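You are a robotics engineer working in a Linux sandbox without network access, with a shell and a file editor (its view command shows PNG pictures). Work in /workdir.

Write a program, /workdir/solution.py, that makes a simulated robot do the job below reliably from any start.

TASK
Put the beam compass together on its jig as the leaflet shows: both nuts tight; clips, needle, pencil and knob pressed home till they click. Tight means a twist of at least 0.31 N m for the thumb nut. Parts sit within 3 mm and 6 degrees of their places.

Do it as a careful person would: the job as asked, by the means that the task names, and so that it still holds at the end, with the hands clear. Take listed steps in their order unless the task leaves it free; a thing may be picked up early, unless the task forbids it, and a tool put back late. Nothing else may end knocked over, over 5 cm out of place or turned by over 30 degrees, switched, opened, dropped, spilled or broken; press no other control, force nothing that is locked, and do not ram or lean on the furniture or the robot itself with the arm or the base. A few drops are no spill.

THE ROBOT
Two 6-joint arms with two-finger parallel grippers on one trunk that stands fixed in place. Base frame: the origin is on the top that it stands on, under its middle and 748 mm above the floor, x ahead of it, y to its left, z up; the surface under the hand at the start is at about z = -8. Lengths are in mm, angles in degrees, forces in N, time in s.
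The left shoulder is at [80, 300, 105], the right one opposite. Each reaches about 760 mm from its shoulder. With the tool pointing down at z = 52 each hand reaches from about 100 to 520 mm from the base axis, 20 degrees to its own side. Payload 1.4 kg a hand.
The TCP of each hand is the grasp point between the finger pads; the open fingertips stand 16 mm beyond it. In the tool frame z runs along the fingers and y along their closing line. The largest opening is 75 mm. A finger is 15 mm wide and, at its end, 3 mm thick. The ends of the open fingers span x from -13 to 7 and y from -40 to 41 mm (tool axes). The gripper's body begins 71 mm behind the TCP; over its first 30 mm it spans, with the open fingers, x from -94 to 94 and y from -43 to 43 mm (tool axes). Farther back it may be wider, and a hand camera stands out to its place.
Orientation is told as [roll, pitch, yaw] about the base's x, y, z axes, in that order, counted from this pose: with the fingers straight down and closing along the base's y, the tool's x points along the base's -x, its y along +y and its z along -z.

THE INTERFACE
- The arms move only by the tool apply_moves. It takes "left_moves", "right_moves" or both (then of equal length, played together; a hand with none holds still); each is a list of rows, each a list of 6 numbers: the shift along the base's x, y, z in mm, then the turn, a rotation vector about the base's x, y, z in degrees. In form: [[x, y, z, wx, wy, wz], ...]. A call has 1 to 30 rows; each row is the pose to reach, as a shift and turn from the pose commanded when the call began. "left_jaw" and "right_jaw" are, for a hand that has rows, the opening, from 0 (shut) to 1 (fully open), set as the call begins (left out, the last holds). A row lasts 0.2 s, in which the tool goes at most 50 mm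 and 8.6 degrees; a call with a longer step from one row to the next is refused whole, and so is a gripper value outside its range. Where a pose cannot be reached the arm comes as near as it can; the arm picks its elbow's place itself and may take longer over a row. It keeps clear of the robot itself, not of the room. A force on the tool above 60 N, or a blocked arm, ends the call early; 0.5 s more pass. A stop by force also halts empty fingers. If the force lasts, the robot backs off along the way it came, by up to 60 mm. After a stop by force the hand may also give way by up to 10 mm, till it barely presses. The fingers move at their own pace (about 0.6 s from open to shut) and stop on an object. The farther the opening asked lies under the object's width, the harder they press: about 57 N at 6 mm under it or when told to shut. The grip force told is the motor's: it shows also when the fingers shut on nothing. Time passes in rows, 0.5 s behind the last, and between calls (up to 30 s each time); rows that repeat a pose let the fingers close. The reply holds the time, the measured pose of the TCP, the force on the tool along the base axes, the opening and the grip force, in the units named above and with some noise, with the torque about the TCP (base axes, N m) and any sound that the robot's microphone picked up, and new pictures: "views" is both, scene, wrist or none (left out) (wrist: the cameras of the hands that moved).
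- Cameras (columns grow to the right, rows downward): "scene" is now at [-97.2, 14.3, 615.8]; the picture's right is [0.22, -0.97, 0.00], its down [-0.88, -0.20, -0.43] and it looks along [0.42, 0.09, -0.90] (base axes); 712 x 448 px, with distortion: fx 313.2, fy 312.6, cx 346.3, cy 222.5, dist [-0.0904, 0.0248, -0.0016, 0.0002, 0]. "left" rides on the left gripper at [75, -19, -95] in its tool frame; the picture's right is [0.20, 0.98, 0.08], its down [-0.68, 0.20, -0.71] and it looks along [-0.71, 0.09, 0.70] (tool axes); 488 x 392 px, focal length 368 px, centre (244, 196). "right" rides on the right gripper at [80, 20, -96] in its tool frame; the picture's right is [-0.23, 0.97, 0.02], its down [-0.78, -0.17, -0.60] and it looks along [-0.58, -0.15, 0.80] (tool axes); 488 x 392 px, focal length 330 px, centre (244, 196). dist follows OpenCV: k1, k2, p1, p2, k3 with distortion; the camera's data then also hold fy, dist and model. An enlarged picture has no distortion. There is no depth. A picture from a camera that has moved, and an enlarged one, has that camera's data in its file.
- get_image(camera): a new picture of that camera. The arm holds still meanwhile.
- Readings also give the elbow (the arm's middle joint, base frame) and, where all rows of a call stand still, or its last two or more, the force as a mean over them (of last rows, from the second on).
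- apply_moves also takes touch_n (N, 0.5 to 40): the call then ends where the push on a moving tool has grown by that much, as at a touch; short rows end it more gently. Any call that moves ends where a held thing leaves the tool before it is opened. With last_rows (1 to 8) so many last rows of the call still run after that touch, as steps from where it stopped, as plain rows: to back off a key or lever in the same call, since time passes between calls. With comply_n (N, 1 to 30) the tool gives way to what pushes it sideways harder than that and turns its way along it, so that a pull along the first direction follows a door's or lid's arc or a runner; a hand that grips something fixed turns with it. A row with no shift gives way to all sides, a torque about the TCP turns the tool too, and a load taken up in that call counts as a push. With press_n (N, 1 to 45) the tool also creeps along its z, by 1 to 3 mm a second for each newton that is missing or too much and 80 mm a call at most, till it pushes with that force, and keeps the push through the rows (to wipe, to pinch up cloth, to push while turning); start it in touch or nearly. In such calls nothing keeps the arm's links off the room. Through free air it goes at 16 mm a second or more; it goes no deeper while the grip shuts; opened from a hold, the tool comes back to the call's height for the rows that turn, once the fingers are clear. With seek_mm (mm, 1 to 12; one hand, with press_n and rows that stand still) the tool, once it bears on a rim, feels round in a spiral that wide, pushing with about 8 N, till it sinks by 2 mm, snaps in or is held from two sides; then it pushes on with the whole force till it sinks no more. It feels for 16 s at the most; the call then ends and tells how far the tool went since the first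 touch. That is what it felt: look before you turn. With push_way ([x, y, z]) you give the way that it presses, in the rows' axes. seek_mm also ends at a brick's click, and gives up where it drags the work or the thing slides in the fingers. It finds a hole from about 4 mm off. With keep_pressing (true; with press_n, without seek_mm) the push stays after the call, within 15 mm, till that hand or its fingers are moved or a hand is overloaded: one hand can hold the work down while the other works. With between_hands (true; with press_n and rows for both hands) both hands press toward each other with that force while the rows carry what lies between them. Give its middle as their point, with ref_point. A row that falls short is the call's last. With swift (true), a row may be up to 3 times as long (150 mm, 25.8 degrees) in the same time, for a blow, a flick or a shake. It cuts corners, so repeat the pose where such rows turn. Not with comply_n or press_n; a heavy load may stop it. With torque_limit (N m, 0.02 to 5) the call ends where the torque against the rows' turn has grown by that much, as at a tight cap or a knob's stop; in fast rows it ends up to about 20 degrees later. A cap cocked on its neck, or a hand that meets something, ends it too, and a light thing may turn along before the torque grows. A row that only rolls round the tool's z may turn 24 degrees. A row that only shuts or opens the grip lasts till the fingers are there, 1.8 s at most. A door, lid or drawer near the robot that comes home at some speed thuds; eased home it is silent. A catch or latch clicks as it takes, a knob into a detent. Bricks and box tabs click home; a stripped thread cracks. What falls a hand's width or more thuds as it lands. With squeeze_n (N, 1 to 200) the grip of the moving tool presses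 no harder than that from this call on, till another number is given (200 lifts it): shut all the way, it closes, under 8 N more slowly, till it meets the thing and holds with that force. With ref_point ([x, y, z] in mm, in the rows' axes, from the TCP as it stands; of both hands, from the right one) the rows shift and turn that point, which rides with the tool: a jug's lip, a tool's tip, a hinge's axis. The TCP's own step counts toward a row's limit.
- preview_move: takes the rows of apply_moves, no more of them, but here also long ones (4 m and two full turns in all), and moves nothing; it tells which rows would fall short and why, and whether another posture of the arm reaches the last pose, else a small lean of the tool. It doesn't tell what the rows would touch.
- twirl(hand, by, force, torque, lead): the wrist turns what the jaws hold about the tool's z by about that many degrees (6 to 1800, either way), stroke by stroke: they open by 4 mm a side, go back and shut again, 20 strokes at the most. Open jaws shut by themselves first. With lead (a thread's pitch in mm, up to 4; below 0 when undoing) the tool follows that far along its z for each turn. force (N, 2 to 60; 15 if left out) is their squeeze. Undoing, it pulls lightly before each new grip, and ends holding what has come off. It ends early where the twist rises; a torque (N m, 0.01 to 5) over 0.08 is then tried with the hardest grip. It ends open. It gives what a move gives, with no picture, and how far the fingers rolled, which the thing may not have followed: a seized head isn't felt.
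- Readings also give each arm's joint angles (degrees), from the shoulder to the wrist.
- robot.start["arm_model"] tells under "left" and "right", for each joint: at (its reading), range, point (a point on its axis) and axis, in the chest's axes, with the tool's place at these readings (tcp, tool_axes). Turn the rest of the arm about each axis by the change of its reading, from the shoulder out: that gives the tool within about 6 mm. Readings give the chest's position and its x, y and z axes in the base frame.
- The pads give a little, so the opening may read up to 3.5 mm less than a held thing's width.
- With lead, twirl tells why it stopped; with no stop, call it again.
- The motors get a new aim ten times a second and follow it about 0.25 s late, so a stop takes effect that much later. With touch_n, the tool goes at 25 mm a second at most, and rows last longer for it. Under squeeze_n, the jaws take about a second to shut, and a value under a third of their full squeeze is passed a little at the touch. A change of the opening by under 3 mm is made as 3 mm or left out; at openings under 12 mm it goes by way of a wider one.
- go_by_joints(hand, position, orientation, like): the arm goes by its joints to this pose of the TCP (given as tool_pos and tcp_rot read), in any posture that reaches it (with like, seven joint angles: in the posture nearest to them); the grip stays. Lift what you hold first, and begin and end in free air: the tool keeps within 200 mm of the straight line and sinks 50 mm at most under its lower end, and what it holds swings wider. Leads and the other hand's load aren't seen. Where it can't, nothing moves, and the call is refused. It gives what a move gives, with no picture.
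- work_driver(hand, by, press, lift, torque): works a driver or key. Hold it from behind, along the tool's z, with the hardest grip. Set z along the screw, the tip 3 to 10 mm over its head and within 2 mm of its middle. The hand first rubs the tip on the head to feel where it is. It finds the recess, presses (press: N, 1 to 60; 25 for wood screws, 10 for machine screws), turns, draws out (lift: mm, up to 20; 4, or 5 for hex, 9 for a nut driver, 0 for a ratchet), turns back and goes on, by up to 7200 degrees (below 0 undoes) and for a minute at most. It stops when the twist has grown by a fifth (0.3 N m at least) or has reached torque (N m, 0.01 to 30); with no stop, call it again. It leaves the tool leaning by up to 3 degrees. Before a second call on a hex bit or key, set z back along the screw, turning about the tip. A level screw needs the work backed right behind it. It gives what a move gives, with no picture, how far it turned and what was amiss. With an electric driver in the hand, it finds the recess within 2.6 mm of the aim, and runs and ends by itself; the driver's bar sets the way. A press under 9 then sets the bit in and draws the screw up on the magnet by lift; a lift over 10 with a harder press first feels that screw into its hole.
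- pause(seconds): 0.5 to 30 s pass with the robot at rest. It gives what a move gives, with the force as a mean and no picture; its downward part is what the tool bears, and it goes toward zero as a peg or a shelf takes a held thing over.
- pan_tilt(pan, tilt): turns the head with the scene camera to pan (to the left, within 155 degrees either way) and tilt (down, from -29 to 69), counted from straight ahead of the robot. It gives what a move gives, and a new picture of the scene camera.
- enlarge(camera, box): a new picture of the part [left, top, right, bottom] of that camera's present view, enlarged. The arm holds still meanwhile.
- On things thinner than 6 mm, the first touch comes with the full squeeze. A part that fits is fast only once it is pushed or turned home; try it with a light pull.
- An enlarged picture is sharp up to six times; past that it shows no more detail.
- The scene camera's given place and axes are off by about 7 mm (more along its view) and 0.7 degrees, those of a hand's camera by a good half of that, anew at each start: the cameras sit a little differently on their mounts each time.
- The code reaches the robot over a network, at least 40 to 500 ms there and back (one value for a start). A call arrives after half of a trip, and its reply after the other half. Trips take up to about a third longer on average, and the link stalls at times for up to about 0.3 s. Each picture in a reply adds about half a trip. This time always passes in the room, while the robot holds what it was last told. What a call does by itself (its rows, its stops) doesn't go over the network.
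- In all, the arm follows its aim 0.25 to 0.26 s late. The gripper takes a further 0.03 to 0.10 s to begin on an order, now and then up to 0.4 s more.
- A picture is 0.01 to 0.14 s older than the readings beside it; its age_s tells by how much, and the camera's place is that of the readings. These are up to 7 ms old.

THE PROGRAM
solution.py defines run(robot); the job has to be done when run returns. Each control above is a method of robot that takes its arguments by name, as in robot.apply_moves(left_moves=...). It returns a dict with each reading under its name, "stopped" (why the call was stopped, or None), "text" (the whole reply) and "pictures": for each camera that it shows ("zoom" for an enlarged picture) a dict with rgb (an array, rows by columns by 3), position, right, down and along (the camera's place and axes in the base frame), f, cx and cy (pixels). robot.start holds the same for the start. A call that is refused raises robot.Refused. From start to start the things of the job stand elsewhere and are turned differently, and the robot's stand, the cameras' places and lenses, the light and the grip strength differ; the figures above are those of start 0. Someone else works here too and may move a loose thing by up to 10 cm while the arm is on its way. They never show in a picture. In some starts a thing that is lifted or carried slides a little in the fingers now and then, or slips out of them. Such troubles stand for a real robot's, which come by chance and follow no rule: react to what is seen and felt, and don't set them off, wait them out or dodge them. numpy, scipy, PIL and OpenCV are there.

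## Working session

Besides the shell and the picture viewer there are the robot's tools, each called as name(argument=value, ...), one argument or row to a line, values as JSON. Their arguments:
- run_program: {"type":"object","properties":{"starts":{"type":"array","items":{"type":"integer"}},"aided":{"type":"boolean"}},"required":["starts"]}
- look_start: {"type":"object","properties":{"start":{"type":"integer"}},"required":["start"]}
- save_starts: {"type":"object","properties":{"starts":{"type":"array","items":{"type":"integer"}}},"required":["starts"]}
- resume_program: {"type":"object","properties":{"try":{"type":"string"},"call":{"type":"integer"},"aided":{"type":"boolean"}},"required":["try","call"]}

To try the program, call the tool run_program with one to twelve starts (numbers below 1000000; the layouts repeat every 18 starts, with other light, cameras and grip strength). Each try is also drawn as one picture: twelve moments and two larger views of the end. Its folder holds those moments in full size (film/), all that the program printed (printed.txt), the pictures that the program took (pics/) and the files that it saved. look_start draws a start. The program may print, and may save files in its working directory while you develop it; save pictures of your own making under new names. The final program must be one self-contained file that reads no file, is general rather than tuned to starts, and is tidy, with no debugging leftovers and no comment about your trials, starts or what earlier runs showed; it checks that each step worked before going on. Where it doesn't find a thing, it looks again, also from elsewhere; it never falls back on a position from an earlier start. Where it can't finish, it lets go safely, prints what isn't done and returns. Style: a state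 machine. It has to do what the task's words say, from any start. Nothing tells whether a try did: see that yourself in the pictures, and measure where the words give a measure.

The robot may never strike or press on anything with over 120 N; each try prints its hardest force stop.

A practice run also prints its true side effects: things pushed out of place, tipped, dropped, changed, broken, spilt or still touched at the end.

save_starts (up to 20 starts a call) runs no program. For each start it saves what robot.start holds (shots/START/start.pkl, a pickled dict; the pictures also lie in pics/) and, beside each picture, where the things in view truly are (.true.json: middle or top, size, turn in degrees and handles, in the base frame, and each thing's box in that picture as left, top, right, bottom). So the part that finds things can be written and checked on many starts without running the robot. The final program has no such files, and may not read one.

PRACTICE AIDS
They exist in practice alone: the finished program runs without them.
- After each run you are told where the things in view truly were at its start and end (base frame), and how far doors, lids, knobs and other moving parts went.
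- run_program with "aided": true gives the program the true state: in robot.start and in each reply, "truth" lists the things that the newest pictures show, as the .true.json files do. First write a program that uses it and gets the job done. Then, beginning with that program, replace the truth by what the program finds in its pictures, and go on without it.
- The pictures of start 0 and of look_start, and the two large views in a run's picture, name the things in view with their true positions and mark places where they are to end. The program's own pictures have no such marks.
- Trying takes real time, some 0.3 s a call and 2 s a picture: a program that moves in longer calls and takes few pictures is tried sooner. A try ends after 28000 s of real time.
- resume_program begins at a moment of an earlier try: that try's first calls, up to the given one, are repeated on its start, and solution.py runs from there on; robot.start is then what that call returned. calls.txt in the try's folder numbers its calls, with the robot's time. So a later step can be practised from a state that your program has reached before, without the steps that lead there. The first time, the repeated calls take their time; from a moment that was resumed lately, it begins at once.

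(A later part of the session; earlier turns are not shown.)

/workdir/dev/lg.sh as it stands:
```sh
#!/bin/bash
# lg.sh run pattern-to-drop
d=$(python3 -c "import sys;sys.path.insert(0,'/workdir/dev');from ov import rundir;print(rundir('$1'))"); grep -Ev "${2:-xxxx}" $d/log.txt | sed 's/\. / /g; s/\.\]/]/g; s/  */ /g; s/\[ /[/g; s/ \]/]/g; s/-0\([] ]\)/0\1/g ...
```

run_program(
  starts=[176,163,177,179,167,169,171,172,174,162],
  aided=true,
)

```text
start 176: the program ran to its end; ended at 2586 s after 1730 calls; force stops 0; side effects: none; picture: runs/047_start176/film.png
truly, at the start (base frame, mm): needle head middle [344.0, 161.0, 22.0], turned 137.0 degrees; pencil head middle [356.0, 350.0, 31.0], turned 72.0 degrees; compass beam middle [264.0, -263.0, 20.0], turned 1.0 degrees; pressure pad middle [258.0, 320.0, 17.0], turned -77.0 degrees; pressure pad middle [276.0, 242.0, 17.0], turned -77.0 degrees; thumb nut middle [161.0, 281.0, 12.0], turned 173.0 degrees; end clip middle [142.0, -195.0, 12.0], turned 1.0 degrees; thumb nut middle [239.0, 213.0, 12.0], turned -113.0 degrees; end clip middle [319.0, -163.0, 12.0], turned 136.0 degrees; compass needle middle [150.0, -209.0, 58.0], turned 111.0 degrees; holder pencil middle [153.0, -177.0, 63.0], turned 50.0 degrees; wooden knob middle [134.0, -110.0, 8.0], turned -24.0 degrees; head board middle [273.0, 282.0, 5.0], turned -77.0 degrees; beam board middle [263.0, -219.0, 27.0], turned -89.0 degrees; white t-shirt middle [294.0, -536.0, 35.0], its own corners (two of the hem, then the upper outer ends) [[294.0, -474.0, 2.0], [298.0, -537.0, 2.0], [199.0, -574.0, 1.0], [372.0, -488.0, 2.0]], the middle of its top edge [289.0, -627.0, 4.0], 19% lying open; flag middle [336.0, 556.0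, 15.0], its own corners [[307.0, 480.0, 1.0], [278.0, 577.0, -3.0], [283.0, 642.0, -3.0], [432.0, 521.0, -2.0]], 36% lying open
truly, at the end (base frame, mm): needle head middle [236.0, 96.0, 74.0], turned -92.0 degrees; compass beam middle [248.0, 26.0, 77.0], turned 89.0 degrees; end clip middle [124.0, -253.0, 6.0], turned -160.0 degrees; thumb nut middle [249.0, 96.0, 98.0], turned -66.0 degrees; end clip middle [249.0, 131.0, 80.0], turned -91.0 degrees; holder pencil middle [221.0, -177.0, 63.0], turned 37.0 degrees; wooden knob middle [134.0, -110.0, 8.0], turned -24.0 degrees; compass jig middle [234.0, 26.0, 38.0], turned -91.0 degrees; beam board middle [332.0, -216.0, 27.0], turned -88.0 degrees; head board middle [273.0, 282.0, 5.0], turned -77.0 degrees
truly, parts that move: light switch rocker turns from -7 (shut) to 7 (open) degrees: 7 at the start, 7 to 7 on the way, 7 at the end
PLAN: no hand can bring the clip 1 to its place
PLAN: no hand can bring the clip 1 to its place
APPROACH: the clip 1 is not where it was
APPROACH: the clip 1 is not where it was
APPROACH: the clip 1 is not where it was
TAKE: the clip 1 is not where it should be
APPROACH: the clip 2 is not where it was
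APPROACH: the clip 2 is not where it was
APPROACH: the clip 2 is not where it was
APPROACH: the clip 2 is not where it was
APPROACH: the right arm has no free way
RECOVER: the right hand does not come free
RECOVER: the right hand does not come free
crashed

start 163: the program ran to its end; ended at 1832 s after 1162 calls; force stops 0; side effects: none; picture: runs/047_start163/film.png
truly, at the start (base frame, mm): needle head middle [521.0, 470.0, 30.0], turned -32.0 degrees; pencil head middle [531.0, 407.0, 30.0], turned 70.0 degrees; compass beam middle [319.0, -102.0, 19.0], turned 173.0 degrees; pressure pad middle [452.0, 521.0, 15.0], turned -115.0 degrees; pressure pad middle [422.0, 457.0, 15.0], turned -115.0 degrees; thumb nut middle [377.0, 569.0, 10.0], turned 13.0 degrees; end clip middle [400.0, 49.0, 1.0], turned -57.0 degrees; thumb nut middle [516.0, 326.0, 1.0], turned -92.0 degrees; end clip middle [256.0, -8.0, 10.0], turned -44.0 degrees; compass needle middle [213.0, 8.0, 61.0], turned -97.0 degrees; holder pencil middle [206.0, -42.0, 66.0], turned -97.0 degrees; wooden knob middle [306.0, 63.0, 5.0], turned 126.0 degrees; white t-shirt middle [276.0, -335.0, 32.0], its own corners (two of the hem, then the upper outer ends) [[291.0, -275.0, -1.0], [280.0, -337.0, -1.0], [175.0, -350.0, -2.0], [363.0, -307.0, -2.0]], the middle of its top edge [251.0, -422.0, 1.0], 19% lying open; laundry tray middle [271.0, -332.0, 20.0], turned -104.0 degrees; beam board middle [325.0, -54.0, 27.0], turned -97.0 degrees; head board middle [443.0, 487.0, 2.0], turned -115.0 degrees
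truly, at the end (base frame, mm): needle head middle [369.0, 299.0, 78.0], turned -104.0 degrees; pencil head middle [331.0, 152.0, 78.0], turned -104.0 degrees; compass beam middle [364.0, 222.0, 81.0], turned 76.0 degrees; pressure pad middle [382.0, 296.0, 93.0], turned -105.0 degrees; pressure pad middle [345.0, 149.0, 93.0], turned -106.0 degrees; thumb nut middle [345.0, 148.0, 104.0], turned 163.0 degrees; end clip middle [336.0, 112.0, 85.0], turned -104.0 degrees; thumb nut middle [382.0, 295.0, 104.0], turned 176.0 degrees; end clip middle [391.0, 332.0, 85.0], turned -105.0 degrees; compass needle middle [352.0, 303.0, 74.0], turned -49.0 degrees; holder pencil middle [315.0, 156.0, 79.0], turned -42.0 degrees; wooden knob middle [352.0, 303.0, 132.0], turned -167.0 degrees; white t-shirt middle [276.0, -335.0, 32.0], its own corners (two of the hem, then the upper outer ends) [[291.0, -275.0, -1.0], [280.0, -337.0, -1.0], [175.0, -350.0, -2.0], [363.0, -307.0, -2.0]], the middle of its top edge [251.0, -422.0, 1.0], 19% lying open; laundry tray middle [271.0, -332.0, 20.0], turned -104.0 degrees; compass jig middle [349.0, 226.0, 38.0], turned -104.0 degrees; head board middle [443.0, 487.0, 2.0], turned -115.0 degrees
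The compass is assembled.

start 177: the program ran to its end; ended at 2011 s after 1375 calls; force stops 0; side effects: none; picture: runs/047_start177/film.png
truly, at the start (base frame, mm): needle head middle [402.0, 337.0, 37.0], turned -64.0 degrees; pencil head middle [225.0, 249.0, 37.0], turned -106.0 degrees; compass beam middle [325.0, -314.0, 25.0], turned 177.0 degrees; pressure pad middle [306.0, 319.0, 20.0], turned -87.0 degrees; pressure pad middle [310.0, 237.0, 20.0], turned -87.0 degrees; thumb nut middle [264.0, 318.0, 15.0], turned 160.0 degrees; end clip middle [261.0, -282.0, 16.0], turned -177.0 degrees; thumb nut middle [418.0, 143.0, 6.0], turned -129.0 degrees; end clip middle [362.0, -283.0, 16.0], turned -7.0 degrees; compass needle middle [205.0, -210.0, 69.0], turned -93.0 degrees; holder pencil middle [203.0, -262.0, 75.0], turned -166.0 degrees; wooden knob middle [284.0, -225.0, 21.0], turned -119.0 degrees; head board middle [314.0, 278.0, 7.0], turned -87.0 degrees; beam board middle [327.0, -264.0, 33.0], turned -93.0 degrees; flag middle [402.0, 539.0, 17.0], its own corners [[372.0, 465.0, 4.0], [344.0, 562.0, 0.0], [350.0, 627.0, 0.0], [497.0, 503.0, 1.0]], 36% lying open; white t-shirt middle [341.0, -552.0, 38.0], its own corners (two of the hem, then the upper outer ends) [[343.0, -489.0, 4.0], [345.0, -553.0, 4.0], [246.0, -588.0, 4.0], [420.0, -505.0, 4.0]], the middle of its top edge [335.0, -642.0, 6.0], 19% lying open
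truly, at the end (base frame, mm): needle head middle [295.0, 91.0, 87.0], turned -92.0 degrees; pencil head middle [291.0, -68.0, 87.0], turned -92.0 degrees; compass beam middle [307.0, 11.0, 90.0], turned -91.0 degrees; pressure pad middle [309.0, 91.0, 102.0], turned -93.0 degrees; thumb nut middle [305.0, -68.0, 114.0], turned -138.0 degrees; end clip middle [310.0, 129.0, 94.0], turned -92.0 degrees; thumb nut middle [309.0, 91.0, 114.0], turned -62.0 degrees; end clip middle [304.0, -107.0, 94.0], turned -92.0 degrees; compass needle middle [277.0, 91.0, 83.0], turned -76.0 degrees; holder pencil middle [273.0, -67.0, 88.0], turned -134.0 degrees; wooden knob middle [277.0, 91.0, 144.0], turned -161.0 degrees; beam board middle [328.0, -263.0, 33.0], turned -92.0 degrees; white t-shirt middle [341.0, -552.0, 38.0], its own corners (two of the hem, then the upper outer ends) [[343.0, -489.0, 4.0], [345.0, -553.0, 4.0], [246.0, -588.0, 4.0], [420.0, -505.0, 4.0]], the middle of its top edge [335.0, -642.0, 6.0], 19% lying open; head board middle [314.0, 278.0, 7.0], turned -87.0 degrees; laundry tray middle [335.0, -550.0, 27.0], turned -92.0 degrees; flag middle [402.0, 539.0, 17.0], its own corners [[372.0, 465.0, 4.0], [344.0, 562.0, 0.0], [350.0, 627.0, 0.0], [497.0, 503.0, 1.0]], 36% lying open
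truly, parts that move: light switch rocker turns from -7 (shut) to 7 (open) degrees: 7 at the start, 7 to 7 on the way, 7 at the end
TAKE: the nut 1 is not where it should be
TAKE: the right hand has caught more than the clip 1
TAKE: the right hand does not get into place
TAKE: the right hand has caught more than the clip 1
The compass is assembled.

start 179: the program ran to its end; ended at 2095 s after 1423 calls; force stops 0; side effects: none; picture: runs/047_start179/film.png
truly, at the start (base frame, mm): needle head middle [465.0, 199.0, 27.0], turned -175.0 degrees; pencil head middle [301.0, 306.0, 20.0], turned 174.0 degrees; compass beam middle [409.0, -285.0, 8.0], turned -95.0 degrees; pressure pad middle [357.0, 244.0, 13.0], turned -86.0 degrees; pressure pad middle [362.0, 170.0, 13.0], turned -86.0 degrees; thumb nut middle [437.0, 276.0, 8.0], turned 19.0 degrees; end clip middle [300.0, -327.0, 7.0], turned 154.0 degrees; thumb nut middle [295.0, 182.0, 8.0], turned -44.0 degrees; end clip middle [302.0, -277.0, 7.0], turned 107.0 degrees; compass needle middle [251.0, -280.0, 56.0], turned -86.0 degrees; holder pencil middle [254.0, -329.0, 61.0], turned -86.0 degrees; wooden knob middle [197.0, -296.0, 3.0], turned -157.0 degrees; beam board middle [369.0, -317.0, 23.0], turned -86.0 degrees; head board middle [365.0, 207.0, 0.0], turned -86.0 degrees; flag middle [446.0, 467.0, 10.0], its own corners [[413.0, 394.0, -4.0], [389.0, 492.0, -8.0], [398.0, 557.0, -8.0], [540.0, 427.0, -7.0]], 36% lying open; compass jig middle [313.0, -56.0, 34.0], turned -94.0 degrees
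truly, at the end (base frame, mm): needle head middle [319.0, 17.0, 72.0], turned -94.0 degrees; pencil head middle [309.0, -129.0, 72.0], turned -94.0 degrees; compass beam middle [327.0, -57.0, 75.0], turned -94.0 degrees; pressure pad middle [333.0, 16.0, 86.0], turned -95.0 degrees; thumb nut middle [322.0, -130.0, 97.0], turned 93.0 degrees; end clip middle [335.0, 52.0, 79.0], turned 86.0 degrees; thumb nut middle [332.0, 16.0, 97.0], turned 25.0 degrees; end clip middle [320.0, -165.0, 79.0], turned -94.0 degrees; compass needle middle [303.0, 18.0, 68.0], turned -63.0 degrees; holder pencil middle [293.0, -128.0, 73.0], turned -48.0 degrees; wooden knob middle [303.0, 18.0, 124.0], turned -130.0 degrees; beam board middle [368.0, -316.0, 23.0], turned -86.0 degrees; flag middle [446.0, 467.0, 10.0], its own corners [[413.0, 394.0, -4.0], [389.0, 492.0, -8.0], [398.0, 557.0, -8.0], [540.0, 427.0, -7.0]], 36% lying open; head board middle [365.0, 207.0, 0.0], turned -86.0 degrees; white t-shirt middle [339.0, -620.0, 30.0], its own corners (two of the hem, then the upper outer ends) [[343.0, -558.0, -3.0], [343.0, -621.0, -3.0], [243.0, -652.0, -4.0], [420.0, -577.0, -4.0]], the middle of its top edge [330.0, -710.0, -1.0], 19% lying open; laundry tray middle [333.0, -618.0, 21.0], turned -94.0 degrees
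VERIFY: the pad 2 does not sit well
SCREW: the left hand does not get into place
TAKE: the left hand does not get into place
TAKE: the right hand has caught more than the clip 2
TAKE: the right hand does not get into place
The compass is assembled.

start 167: the program ran to its end; ended at 2231 s after 1360 calls; force stops 0; side effects: none; picture: runs/047_start167/film.png
truly, at the start (base frame, mm): needle head middle [429.0, 46.0, 17.0], turned 63.0 degrees; pencil head middle [430.0, 190.0, 26.0], turned 178.0 degrees; compass beam middle [366.0, -360.0, 15.0], turned -179.0 degrees; pressure pad middle [359.0, 238.0, 11.0], turned -101.0 degrees; pressure pad middle [343.0, 159.0, 11.0], turned -101.0 degrees; thumb nut middle [330.0, 266.0, 6.0], turned 155.0 degrees; end clip middle [351.0, -223.0, -2.0], turned -100.0 degrees; thumb nut middle [424.0, 111.0, 6.0], turned -86.0 degrees; end clip middle [212.0, -311.0, -2.0], turned 66.0 degrees; compass needle middle [251.0, -272.0, 55.0], turned -89.0 degrees; holder pencil middle [263.0, -330.0, 59.0], turned 94.0 degrees; wooden knob middle [402.0, -256.0, 11.0], turned 40.0 degrees; beam board middle [365.0, -314.0, 22.0], turned -89.0 degrees; head board middle [357.0, 197.0, -1.0], turned -101.0 degrees; flag middle [430.0, 477.0, 9.0], its own corners [[398.0, 403.0, -5.0], [372.0, 501.0, -8.0], [380.0, 566.0, -8.0], [524.0, 440.0, -7.0]], 36% lying open; compass jig middle [309.0, -49.0, 33.0], turned -93.0 degrees
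truly, at the end (base frame, mm): needle head middle [314.0, 24.0, 71.0], turned -93.0 degrees; pencil head middle [308.0, -120.0, 71.0], turned -93.0 degrees; compass beam middle [324.0, -49.0, 73.0], turned -93.0 degrees; pressure pad middle [321.0, -121.0, 85.0], turned -95.0 degrees; thumb nut middle [327.0, 23.0, 95.0], turned -96.0 degrees; end clip middle [329.0, 59.0, 77.0], turned 87.0 degrees; thumb nut middle [321.0, -121.0, 95.0], turned 50.0 degrees; end clip middle [319.0, -156.0, 77.0], turned -93.0 degrees; compass needle middle [298.0, 24.0, 67.0], turned -24.0 degrees; holder pencil middle [292.0, -120.0, 72.0], turned 105.0 degrees; wooden knob middle [298.0, 24.0, 122.0], turned 168.0 degrees; beam board middle [359.0, -306.0, 22.0], turned -92.0 degrees; flag middle [430.0, 477.0, 9.0], its own corners [[398.0, 403.0, -5.0], [372.0, 501.0, -8.0], [380.0, 566.0, -8.0], [524.0, 440.0, -7.0]], 36% lying open; head board middle [357.0, 197.0, -1.0], turned -101.0 degrees; white t-shirt middle [350.0, -612.0, 30.0], its own corners (two of the hem, then the upper outer ends) [[352.0, -550.0, -4.0], [354.0, -614.0, -4.0], [254.0, -647.0, -4.0], [430.0, -567.0, -4.0]], the middle of its top edge [342.0, -703.0, -2.0], 19% lying open; laundry tray middle [344.0, -611.0, 18.0], turned -93.0 degrees
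TAKE: the nut 1 is not where it should be
The compass is assembled.

start 169: the program ran to its end; ended at 2066 s after 1478 calls; force stops 0; side effects: none; picture: runs/047_start169/film.png
truly, at the start (base frame, mm): needle head middle [402.0, 92.0, 21.0], turned -32.0 degrees; pencil head middle [331.0, 249.0, 30.0], turned 162.0 degrees; compass beam middle [447.0, -411.0, 19.0], turned 7.0 degrees; pressure pad middle [270.0, 178.0, 15.0], turned -64.0 degrees; pressure pad middle [302.0, 110.0, 15.0], turned -64.0 degrees; thumb nut middle [230.0, 123.0, 11.0], turned 1.0 degrees; end clip middle [362.0, -316.0, 10.0], turned -129.0 degrees; thumb nut middle [341.0, 108.0, 11.0], turned 62.0 degrees; end clip middle [457.0, -251.0, 2.0], turned 172.0 degrees; compass needle middle [326.0, -322.0, 58.0], turned 63.0 degrees; holder pencil middle [331.0, -383.0, 63.0], turned -83.0 degrees; wooden knob middle [375.0, -276.0, 6.0], turned 144.0 degrees; beam board middle [442.0, -366.0, 26.0], turned -83.0 degrees; flag middle [298.0, 414.0, 14.0], its own corners [[287.0, 334.0, 0.0], [236.0, 421.0, -4.0], [226.0, 486.0, -4.0], [399.0, 403.0, -3.0]], 36% lying open; head board middle [292.0, 147.0, 3.0], turned -64.0 degrees; compass jig middle [323.0, -125.0, 37.0], turned -77.0 degrees
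truly, at the end (base frame, mm): needle head middle [309.0, -55.0, 74.0], turned -77.0 degrees; pencil head middle [341.0, -193.0, 74.0], turned -77.0 degrees; compass beam middle [338.0, -122.0, 77.0], turned 103.0 degrees; pressure pad middle [321.0, -52.0, 88.0], turned -78.0 degrees; thumb nut middle [353.0, -191.0, 98.0], turned 66.0 degrees; end clip middle [314.0, -18.0, 80.0], turned -77.0 degrees; thumb nut middle [322.0, -52.0, 98.0], turned 147.0 degrees; end clip middle [362.0, -225.0, 80.0], turned -77.0 degrees; compass needle middle [294.0, -59.0, 71.0], turned 111.0 degrees; holder pencil middle [326.0, -197.0, 75.0], turned -56.0 degrees; wooden knob middle [294.0, -59.0, 125.0], turned -122.0 degrees; beam board middle [441.0, -366.0, 26.0], turned -83.0 degrees; compass jig middle [323.0, -125.0, 37.0], turned -77.0 degrees; head board middle [292.0, 147.0, 3.0], turned -64.0 degrees
truly, parts that move: light switch rocker turns from -7 (shut) to 7 (open) degrees: 7 at the start, 7 to 7 on the way, 7 at the end
APPROACH: the nut 1 is not where it was
TAKE: the right hand has caught more than the clip 1
APPROACH: the knob is not where it was
The compass is assembled.

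start 171: the program ran to its end; ended at 1313 s after 942 calls; force stops 0; side effects: the hand isn't clear of beam nut; picture: runs/047_start171/film.png
truly, at the start (base frame, mm): needle head middle [479.0, 407.0, 21.0], turned -134.0 degrees; pencil head middle [511.0, 609.0, 30.0], turned 129.0 degrees; compass beam middle [313.0, 2.0, 19.0], turned 169.0 degrees; pressure pad middle [409.0, 629.0, 16.0], turned -103.0 degrees; pressure pad middle [393.0, 559.0, 16.0], turned -103.0 degrees; thumb nut middle [325.0, 631.0, 11.0], turned 23.0 degrees; end clip middle [323.0, 38.0, 10.0], turned 132.0 degrees; thumb nut middle [335.0, 520.0, 2.0], turned -40.0 degrees; end clip middle [396.0, 47.0, 10.0], turned 36.0 degrees; compass needle middle [236.0, 115.0, 58.0], turned -154.0 degrees; holder pencil middle [213.0, 65.0, 63.0], turned 43.0 degrees; wooden knob middle [412.0, 205.0, 7.0], turned -157.0 degrees; white t-shirt middle [294.0, -238.0, 34.0], its own corners (two of the hem, then the upper outer ends) [[307.0, -178.0, 1.0], [298.0, -240.0, 1.0], [194.0, -257.0, 1.0], [380.0, -207.0, 1.0]], the middle of its top edge [272.0, -326.0, 3.0], 19% lying open; laundry tray middle [289.0, -236.0, 25.0], turned -102.0 degrees; head board middle [407.0, 592.0, 4.0], turned -103.0 degrees; compass jig middle [344.0, 324.0, 37.0], turned -102.0 degrees
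truly, at the end (base frame, mm): needle head middle [361.0, 393.0, 74.0], turned -103.0 degrees; pencil head middle [332.0, 255.0, 74.0], turned -103.0 degrees; compass beam middle [359.0, 321.0, 76.0], turned -102.0 degrees; pressure pad middle [373.0, 391.0, 87.0], turned -104.0 degrees; pressure pad middle [345.0, 252.0, 87.0], turned -105.0 degrees; thumb nut middle [373.0, 391.0, 98.0], turned -63.0 degrees; thumb nut middle [345.0, 252.0, 98.0], turned -172.0 degrees; end clip middle [380.0, 424.0, 81.0], turned -102.0 degrees; wooden knob middle [412.0, 205.0, 7.0], turned -157.0 degrees; compass jig middle [345.0, 324.0, 37.0], turned -102.0 degrees; compass leaflet middle [642.0, 241.0, 128.0], turned -97.0 degrees; head board middle [407.0, 592.0, 4.0], turned -103.0 degrees
TAKE: the left arm did not get there: stopped in row 6 (left hand): the held thing left the tool; the commanded pose is now the measured one
TAKE: the clip 1 is not where it should be
BRACE: the right arm did not get there: out of reach
BRACE: the right arm did not get there: out of reach
RECOVER: the right hand does not come free
BRACE: the right arm did not get there: out of reach
RECOVER: the right hand does not come free
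BRACE: the right arm did not get there: out of reach
crashed

start 172: the program ran to its end; ended at 2332 s after 1407 calls; force stops 0; side effects: none; picture: runs/047_start172/film.png
truly, at the start (base frame, mm): needle head middle [366.0, 181.0, 16.0], turned 109.0 degrees; pencil head middle [336.0, 416.0, 25.0], turned -133.0 degrees; compass beam middle [293.0, -145.0, 6.0], turned 6.0 degrees; pressure pad middle [254.0, 369.0, 11.0], turned -81.0 degrees; pressure pad middle [266.0, 290.0, 11.0], turned 88.0 degrees; thumb nut middle [208.0, 344.0, 6.0], turned 125.0 degrees; end clip middle [277.0, -245.0, 5.0], turned 104.0 degrees; thumb nut middle [327.0, 272.0, 6.0], turned 81.0 degrees; end clip middle [230.0, -199.0, -3.0], turned 84.0 degrees; compass needle middle [266.0, -186.0, 49.0], turned 72.0 degrees; holder pencil middle [279.0, -216.0, 57.0], turned -100.0 degrees; wooden knob middle [395.0, -36.0, 1.0], turned 36.0 degrees; beam board middle [375.0, -203.0, 20.0], turned -84.0 degrees; head board middle [265.0, 330.0, -1.0], turned -81.0 degrees; white t-shirt middle [437.0, -474.0, 29.0], its own corners (two of the hem, then the upper outer ends) [[427.0, -412.0, -4.0], [441.0, -474.0, -4.0], [350.0, -527.0, -4.0], [506.0, -414.0, -4.0]], the middle of its top edge [447.0, -564.0, -2.0], 19% lying open; laundry tray middle [431.0, -474.0, 20.0], turned -81.0 degrees
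truly, at the end (base frame, mm): needle head middle [277.0, 140.0, 68.0], turned -81.0 degrees; pencil head middle [298.0, 2.0, 68.0], turned -81.0 degrees; compass beam middle [300.0, 73.0, 70.0], turned 99.0 degrees; pressure pad middle [289.0, 142.0, 81.0], turned 97.0 degrees; thumb nut middle [289.0, 142.0, 92.0], turned 116.0 degrees; end clip middle [284.0, 176.0, 74.0], turned 98.0 degrees; thumb nut middle [310.0, 4.0, 92.0], turned 133.0 degrees; end clip middle [316.0, -30.0, 74.0], turned -82.0 degrees; compass needle middle [262.0, 138.0, 64.0], turned 139.0 degrees; holder pencil middle [283.0, 0.0, 69.0], turned -1.0 degrees; wooden knob middle [261.0, 138.0, 118.0], turned 90.0 degrees; white t-shirt middle [437.0, -474.0, 29.0], its own corners (two of the hem, then the upper outer ends) [[427.0, -412.0, -4.0], [441.0, -474.0, -4.0], [350.0, -527.0, -4.0], [506.0, -414.0, -4.0]], the middle of its top edge [447.0, -564.0, -2.0], 19% lying open; head board middle [265.0, 330.0, -1.0], turned -81.0 degrees; laundry tray middle [431.0, -474.0, 20.0], turned -81.0 degrees; beam board middle [387.0, -198.0, 20.0], turned -86.0 degrees; flag middle [300.0, 610.0, 9.0], its own corners [[284.0, 531.0, -5.0], [239.0, 621.0, -9.0], [233.0, 687.0, -9.0], [400.0, 592.0, -8.0]], 36% lying open
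TAKE: the right hand has caught more than the clip 1
TAKE: the right hand does not get into place
TAKE: the right hand has caught more than the clip 1
TAKE: the right hand does not get into place
The compass is assembled.

start 174: the program ran to its end; ended at 1851 s after 1277 calls; force stops 0; side effects: none; picture: runs/047_start174/film.png
truly, at the start (base frame, mm): needle head middle [303.0, 306.0, 31.0], turned -148.0 degrees; pencil head middle [263.0, 405.0, 31.0], turned -67.0 degrees; compass beam middle [162.0, -87.0, 4.0], turned -84.0 degrees; pressure pad middle [223.0, 319.0, 16.0], turned -88.0 degrees; thumb nut middle [357.0, 418.0, 3.0], turned -115.0 degrees; end clip middle [359.0, -37.0, 3.0], turned -108.0 degrees; thumb nut middle [158.0, 327.0, 12.0], turned 177.0 degrees; end clip middle [391.0, -153.0, 12.0], turned -167.0 degrees; compass needle middle [212.0, -201.0, 59.0], turned 130.0 degrees; holder pencil middle [215.0, -142.0, 64.0], turned -163.0 degrees; wooden knob middle [378.0, -107.0, 16.0], turned 169.0 degrees; beam board middle [330.0, -170.0, 27.0], turned -82.0 degrees; head board middle [228.0, 355.0, 5.0], turned -88.0 degrees; white t-shirt middle [342.0, -483.0, 35.0], its own corners (two of the hem, then the upper outer ends) [[339.0, -421.0, 2.0], [346.0, -484.0, 2.0], [250.0, -527.0, 2.0], [417.0, -430.0, 2.0]], the middle of its top edge [343.0, -574.0, 4.0], 19% lying open; laundry tray middle [336.0, -482.0, 23.0], turned -87.0 degrees; compass leaflet middle [569.0, 89.0, 129.0], turned -87.0 degrees
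truly, at the end (base frame, mm): needle head middle [254.0, 135.0, 75.0], turned -90.0 degrees; pencil head middle [253.0, -5.0, 75.0], turned -90.0 degrees; compass beam middle [267.0, 66.0, 77.0], turned -90.0 degrees; pressure pad middle [267.0, 136.0, 88.0], turned -91.0 degrees; thumb nut middle [267.0, 135.0, 99.0], turned 85.0 degrees; end clip middle [266.0, -39.0, 81.0], turned -92.0 degrees; thumb nut middle [266.0, -5.0, 99.0], turned 65.0 degrees; end clip middle [267.0, 170.0, 81.0], turned -91.0 degrees; compass needle middle [239.0, 136.0, 71.0], turned -139.0 degrees; holder pencil middle [238.0, -5.0, 76.0], turned -165.0 degrees; wooden knob middle [239.0, 136.0, 125.0], turned -166.0 degrees; white t-shirt middle [342.0, -483.0, 35.0], its own corners (two of the hem, then the upper outer ends) [[339.0, -421.0, 2.0], [346.0, -484.0, 2.0], [250.0, -527.0, 2.0], [417.0, -430.0, 2.0]], the middle of its top edge [343.0, -574.0, 4.0], 19% lying open; head board middle [228.0, 355.0, 5.0], turned -88.0 degrees; laundry tray middle [336.0, -482.0, 23.0], turned -87.0 degrees; beam board middle [330.0, -170.0, 27.0], turned -82.0 degrees; flag middle [317.0, 609.0, 15.0], its own corners [[293.0, 532.0, 1.0], [257.0, 627.0, -2.0], [259.0, 692.0, -2.0], [414.0, 581.0, -2.0]], 36% lying open
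truly, parts that move: light switch rocker turns from -7 (shut) to 7 (open) degrees: 7 at the start, 7 to 7 on the way, 7 at the end
TAKE: the clip 2 is not where it should be
The compass is assembled.

start 162: the program ran to its end; ended at 2203 s after 1515 calls; force stops 0; side effects: none; picture: runs/047_start162/film.png
truly, at the start (base frame, mm): needle head middle [433.0, 241.0, 31.0], turned 9.0 degrees; pencil head middle [418.0, 399.0, 21.0], turned -126.0 degrees; compass beam middle [354.0, -254.0, 19.0], turned 179.0 degrees; pressure pad middle [381.0, 340.0, 14.0], turned -104.0 degrees; pressure pad middle [365.0, 272.0, 14.0], turned -104.0 degrees; thumb nut middle [241.0, 392.0, 0.0], turned -175.0 degrees; end clip middle [209.0, -158.0, 9.0], turned 161.0 degrees; thumb nut middle [218.0, 304.0, 0.0], turned 68.0 degrees; end clip middle [280.0, -139.0, 9.0], turned 130.0 degrees; compass needle middle [232.0, -153.0, 62.0], turned -91.0 degrees; holder pencil middle [235.0, -220.0, 67.0], turned -3.0 degrees; wooden knob middle [407.0, -66.0, 5.0], turned 167.0 degrees; head board middle [378.0, 305.0, 1.0], turned -104.0 degrees; beam board middle [355.0, -204.0, 27.0], turned -91.0 degrees; white t-shirt middle [359.0, -505.0, 32.0], its own corners (two of the hem, then the upper outer ends) [[360.0, -443.0, -2.0], [363.0, -506.0, -2.0], [264.0, -542.0, -2.0], [438.0, -458.0, -2.0]], the middle of its top edge [354.0, -595.0, 0.0], 19% lying open; laundry tray middle [353.0, -504.0, 22.0], turned -91.0 degrees
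truly, at the end (base frame, mm): needle head middle [310.0, 137.0, 80.0], turned -91.0 degrees; pencil head middle [306.0, -21.0, 80.0], turned -91.0 degrees; compass beam middle [322.0, 58.0, 83.0], turned -91.0 degrees; pressure pad middle [324.0, 136.0, 95.0], turned -93.0 degrees; thumb nut middle [324.0, 136.0, 107.0], turned -20.0 degrees; end clip middle [325.0, 175.0, 87.0], turned 88.0 degrees; thumb nut middle [320.0, -21.0, 107.0], turned -170.0 degrees; end clip middle [320.0, -60.0, 87.0], turned -91.0 degrees; compass needle middle [292.0, 137.0, 76.0], turned 83.0 degrees; holder pencil middle [289.0, -21.0, 81.0], turned -122.0 degrees; wooden knob middle [292.0, 137.0, 136.0], turned -134.0 degrees; white t-shirt middle [359.0, -505.0, 32.0], its own corners (two of the hem, then the upper outer ends) [[360.0, -443.0, -2.0], [363.0, -506.0, -2.0], [264.0, -542.0, -2.0], [438.0, -458.0, -2.0]], the middle of its top edge [354.0, -595.0, 0.0], 19% lying open; head board middle [378.0, 305.0, 1.0], turned -104.0 degrees; laundry tray middle [353.0, -504.0, 22.0], turned -91.0 degrees; beam board middle [335.0, -207.0, 27.0], turned -90.0 degrees; flag middle [415.0, 586.0, 11.0], its own corners [[385.0, 511.0, -3.0], [357.0, 608.0, -7.0], [363.0, 674.0, -7.0], [510.0, 550.0, -6.0]], 36% lying open
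TAKE: the left hand does not get into place
TAKE: the clip 1 is not where it should be
TAKE: the left hand does not get into place
TAKE: the left hand does not get into place
TAKE: the left hand does not get into place
TAKE: the left hand does not get into place
The compass is assembled.
```

```bash
cd /workdir && cp -r src bak/src_047 && dev/lg.sh 047:171 'nudge|see |miss|exam| wind| aim| dip' 200 | awk '$1>=780' | cut -d' ' -f1,3- | head -70
```

```text
793 PLAN clip 1 left insert cost 0.5 open 0 lean 1/1 cpu 0.0
793 CHECKPOINT carry clip 1 cpu 108
795 CHECKPOINT insert clip 1 cpu 108
808 INSERT clip 1 [0.5 -0.3 2.1 -1.7 -2.1 -0.3]
810 PLACE clip 1 [0.5 -0.3 2.1 -1.7 -2.1 -0.3]
812 VERIFY clip 1 [0.5 -0.1 1.4 -0.5 -1 0]
812 CHECKPOINT brace clip 1 cpu 109
819 CALL apply_moves {'swift': False, 'right_jaw': 0.4672} right hand out of reach, approached as far as the arm can: row 10 (row 10: the arm would meet the other arm; short by 4.0 mm and 0.0 de
820 TROUBLE brace the right arm did not get there: out of reach
820 CHECKPOINT recover clip 1 cpu 110
823 CALL apply_moves {'swift': False} right hand out of reach, approached as far as the arm can: row 10 (row 10: the arm would meet the other arm; short by 10.0 mm and 1.0 degrees) | the right w
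830 CHECKPOINT choose_step clip 1 cpu 110
831 tipped [0.1 -0.1 0.1 -1.4 0.2 0]
832 tipped [0.2 -0.3 0.3 -1.5 0.2 0]
832 CHECKPOINT choose_step clip 1 cpu 110
842 PLAN clip 1 left insert cost 0.9 open 35 lean 12/8 cpu 1.2
844 VERIFY clip 1 [0.1 -0.5 1.7 -1.6 2.3 0.7]
844 CHECKPOINT brace clip 1 cpu 112
851 CALL apply_moves {'swift': False, 'right_jaw': 0.4672} right hand out of reach, approached as far as the arm can: row 11 (row 11: the arm would meet the other arm; short by 3.0 mm and 0.0 de
852 TROUBLE brace the right arm did not get there: out of reach
852 CHECKPOINT recover clip 1 cpu 112
855 CALL apply_moves {'swift': False} right hand out of reach, approached as far as the arm can: row 1 (row 1: the arm would meet the other arm; short by 19.0 mm and 2.0 degrees)
856 REFUSED go_by_joints was refused: it found no way there; nothing moved
858 REFUSED go_by_joints was refused: it found no way there; nothing moved
860 CALL apply_moves {'swift': False} right hand out of reach, approached as far as the arm can: row 1 (row 1: the arm would meet the other arm; short by 7.0 mm and 1.0 degrees)
861 REFUSED go_by_joints was refused: it found no way there; nothing moved
861 TROUBLE recover the right hand does not come free
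861 CHECKPOINT recover clip 1 cpu 112
862 REFUSED go_by_joints was refused: it found no way there; nothing moved
867 CHECKPOINT choose_step clip 1 cpu 112
869 tipped [0 -0.1 0.1 -1.4 0.1 0]
870 tipped [0.2 -0.2 0.2 -1.3 0.1 0]
870 CHECKPOINT choose_step clip 1 cpu 112
882 PLAN clip 1 left insert cost 1.0 open 35 lean 12/8 cpu 1.1
884 VERIFY clip 1 [0.2 -0.1 1.2 -0.3 0 -0.2]
884 CHECKPOINT brace clip 1 cpu 114
891 CALL apply_moves {'swift': False, 'right_jaw': 0.4672} right hand out of reach, approached as far as the arm can: row 18 (row 18: the arm would meet the robot's body; short by 7.0 mm and 1.0
892 TROUBLE brace the right arm did not get there: out of reach
892 CHECKPOINT recover clip 1 cpu 114
893 REFUSED go_by_joints was refused: it found no way there; nothing moved
895 CALL apply_moves {'swift': False} right hand out of reach, approached as far as the arm can: row 1 (row 1: the arm would meet the other arm; short by 25.0 mm and 3.0 degrees)
896 REFUSED go_by_joints was refused: it found no way there; nothing moved
898 REFUSED go_by_joints was refused: it found no way there; nothing moved
900 CALL apply_moves {'swift': False} right hand out of reach, approached as far as the arm can: row 1 (row 1: the arm would meet the other arm; short by 16.0 mm and 2.0 degrees)
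901 REFUSED go_by_joints was refused: it found no way there; nothing moved
901 TROUBLE recover the right hand does not come free
901 CHECKPOINT recover clip 1 cpu 114
902 REFUSED go_by_joints was refused: it found no way there; nothing moved
907 CHECKPOINT choose_step clip 1 cpu 114
909 tipped [0.1 -0.2 0.3 -1.4 0 0]
910 tipped [0.2 -0.2 0.5 -1.3 -0.2 0]
910 CHECKPOINT choose_step clip 1 cpu 115
922 PLAN clip 1 left insert cost 0.9 open 35 lean 11/8 cpu 1.2
924 VERIFY clip 1 [0 -0.4 1.5 -0.2 2.3 0.3]
924 CHECKPOINT brace clip 1 cpu 116
931 CALL apply_moves {'swift': False, 'right_jaw': 0.4672} right hand out of reach, approached as far as the arm can: row 18 (row 18: the arm would meet the robot's body; short by 4.0 mm and 0.0
932 TROUBLE brace the right arm did not get there: out of reach
932 CHECKPOINT recover clip 1 cpu 117
935 CALL apply_moves {'swift': False} right hand out of reach, approached as far as the arm can: row 1 (row 1: the arm would meet the other arm; short by 25.0 mm and 3.0 degrees)
936 REFUSED go_by_joints was refused: it found no way there; nothing moved
938 REFUSED go_by_joints was refused: it found no way there; nothing moved
940 CALL apply_moves {'swift': False} right hand out of reach, approached as far as the arm can: row 1 (row 1: the arm would meet the other arm; short by 14.0 mm and 2.0 degrees)
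941 REFUSED go_by_joints was refused: it found no way there; nothing moved
941 TROUBLE recover the right hand does not come free
941 Traceback (most recent call last):
 "solution.py", line 3007, in g
 "solution.py", line 2887, in recover
<run_path>.Trouble: right hand does not come free
During of the above exception, another exception occurred:
Traceback recent call last):
```

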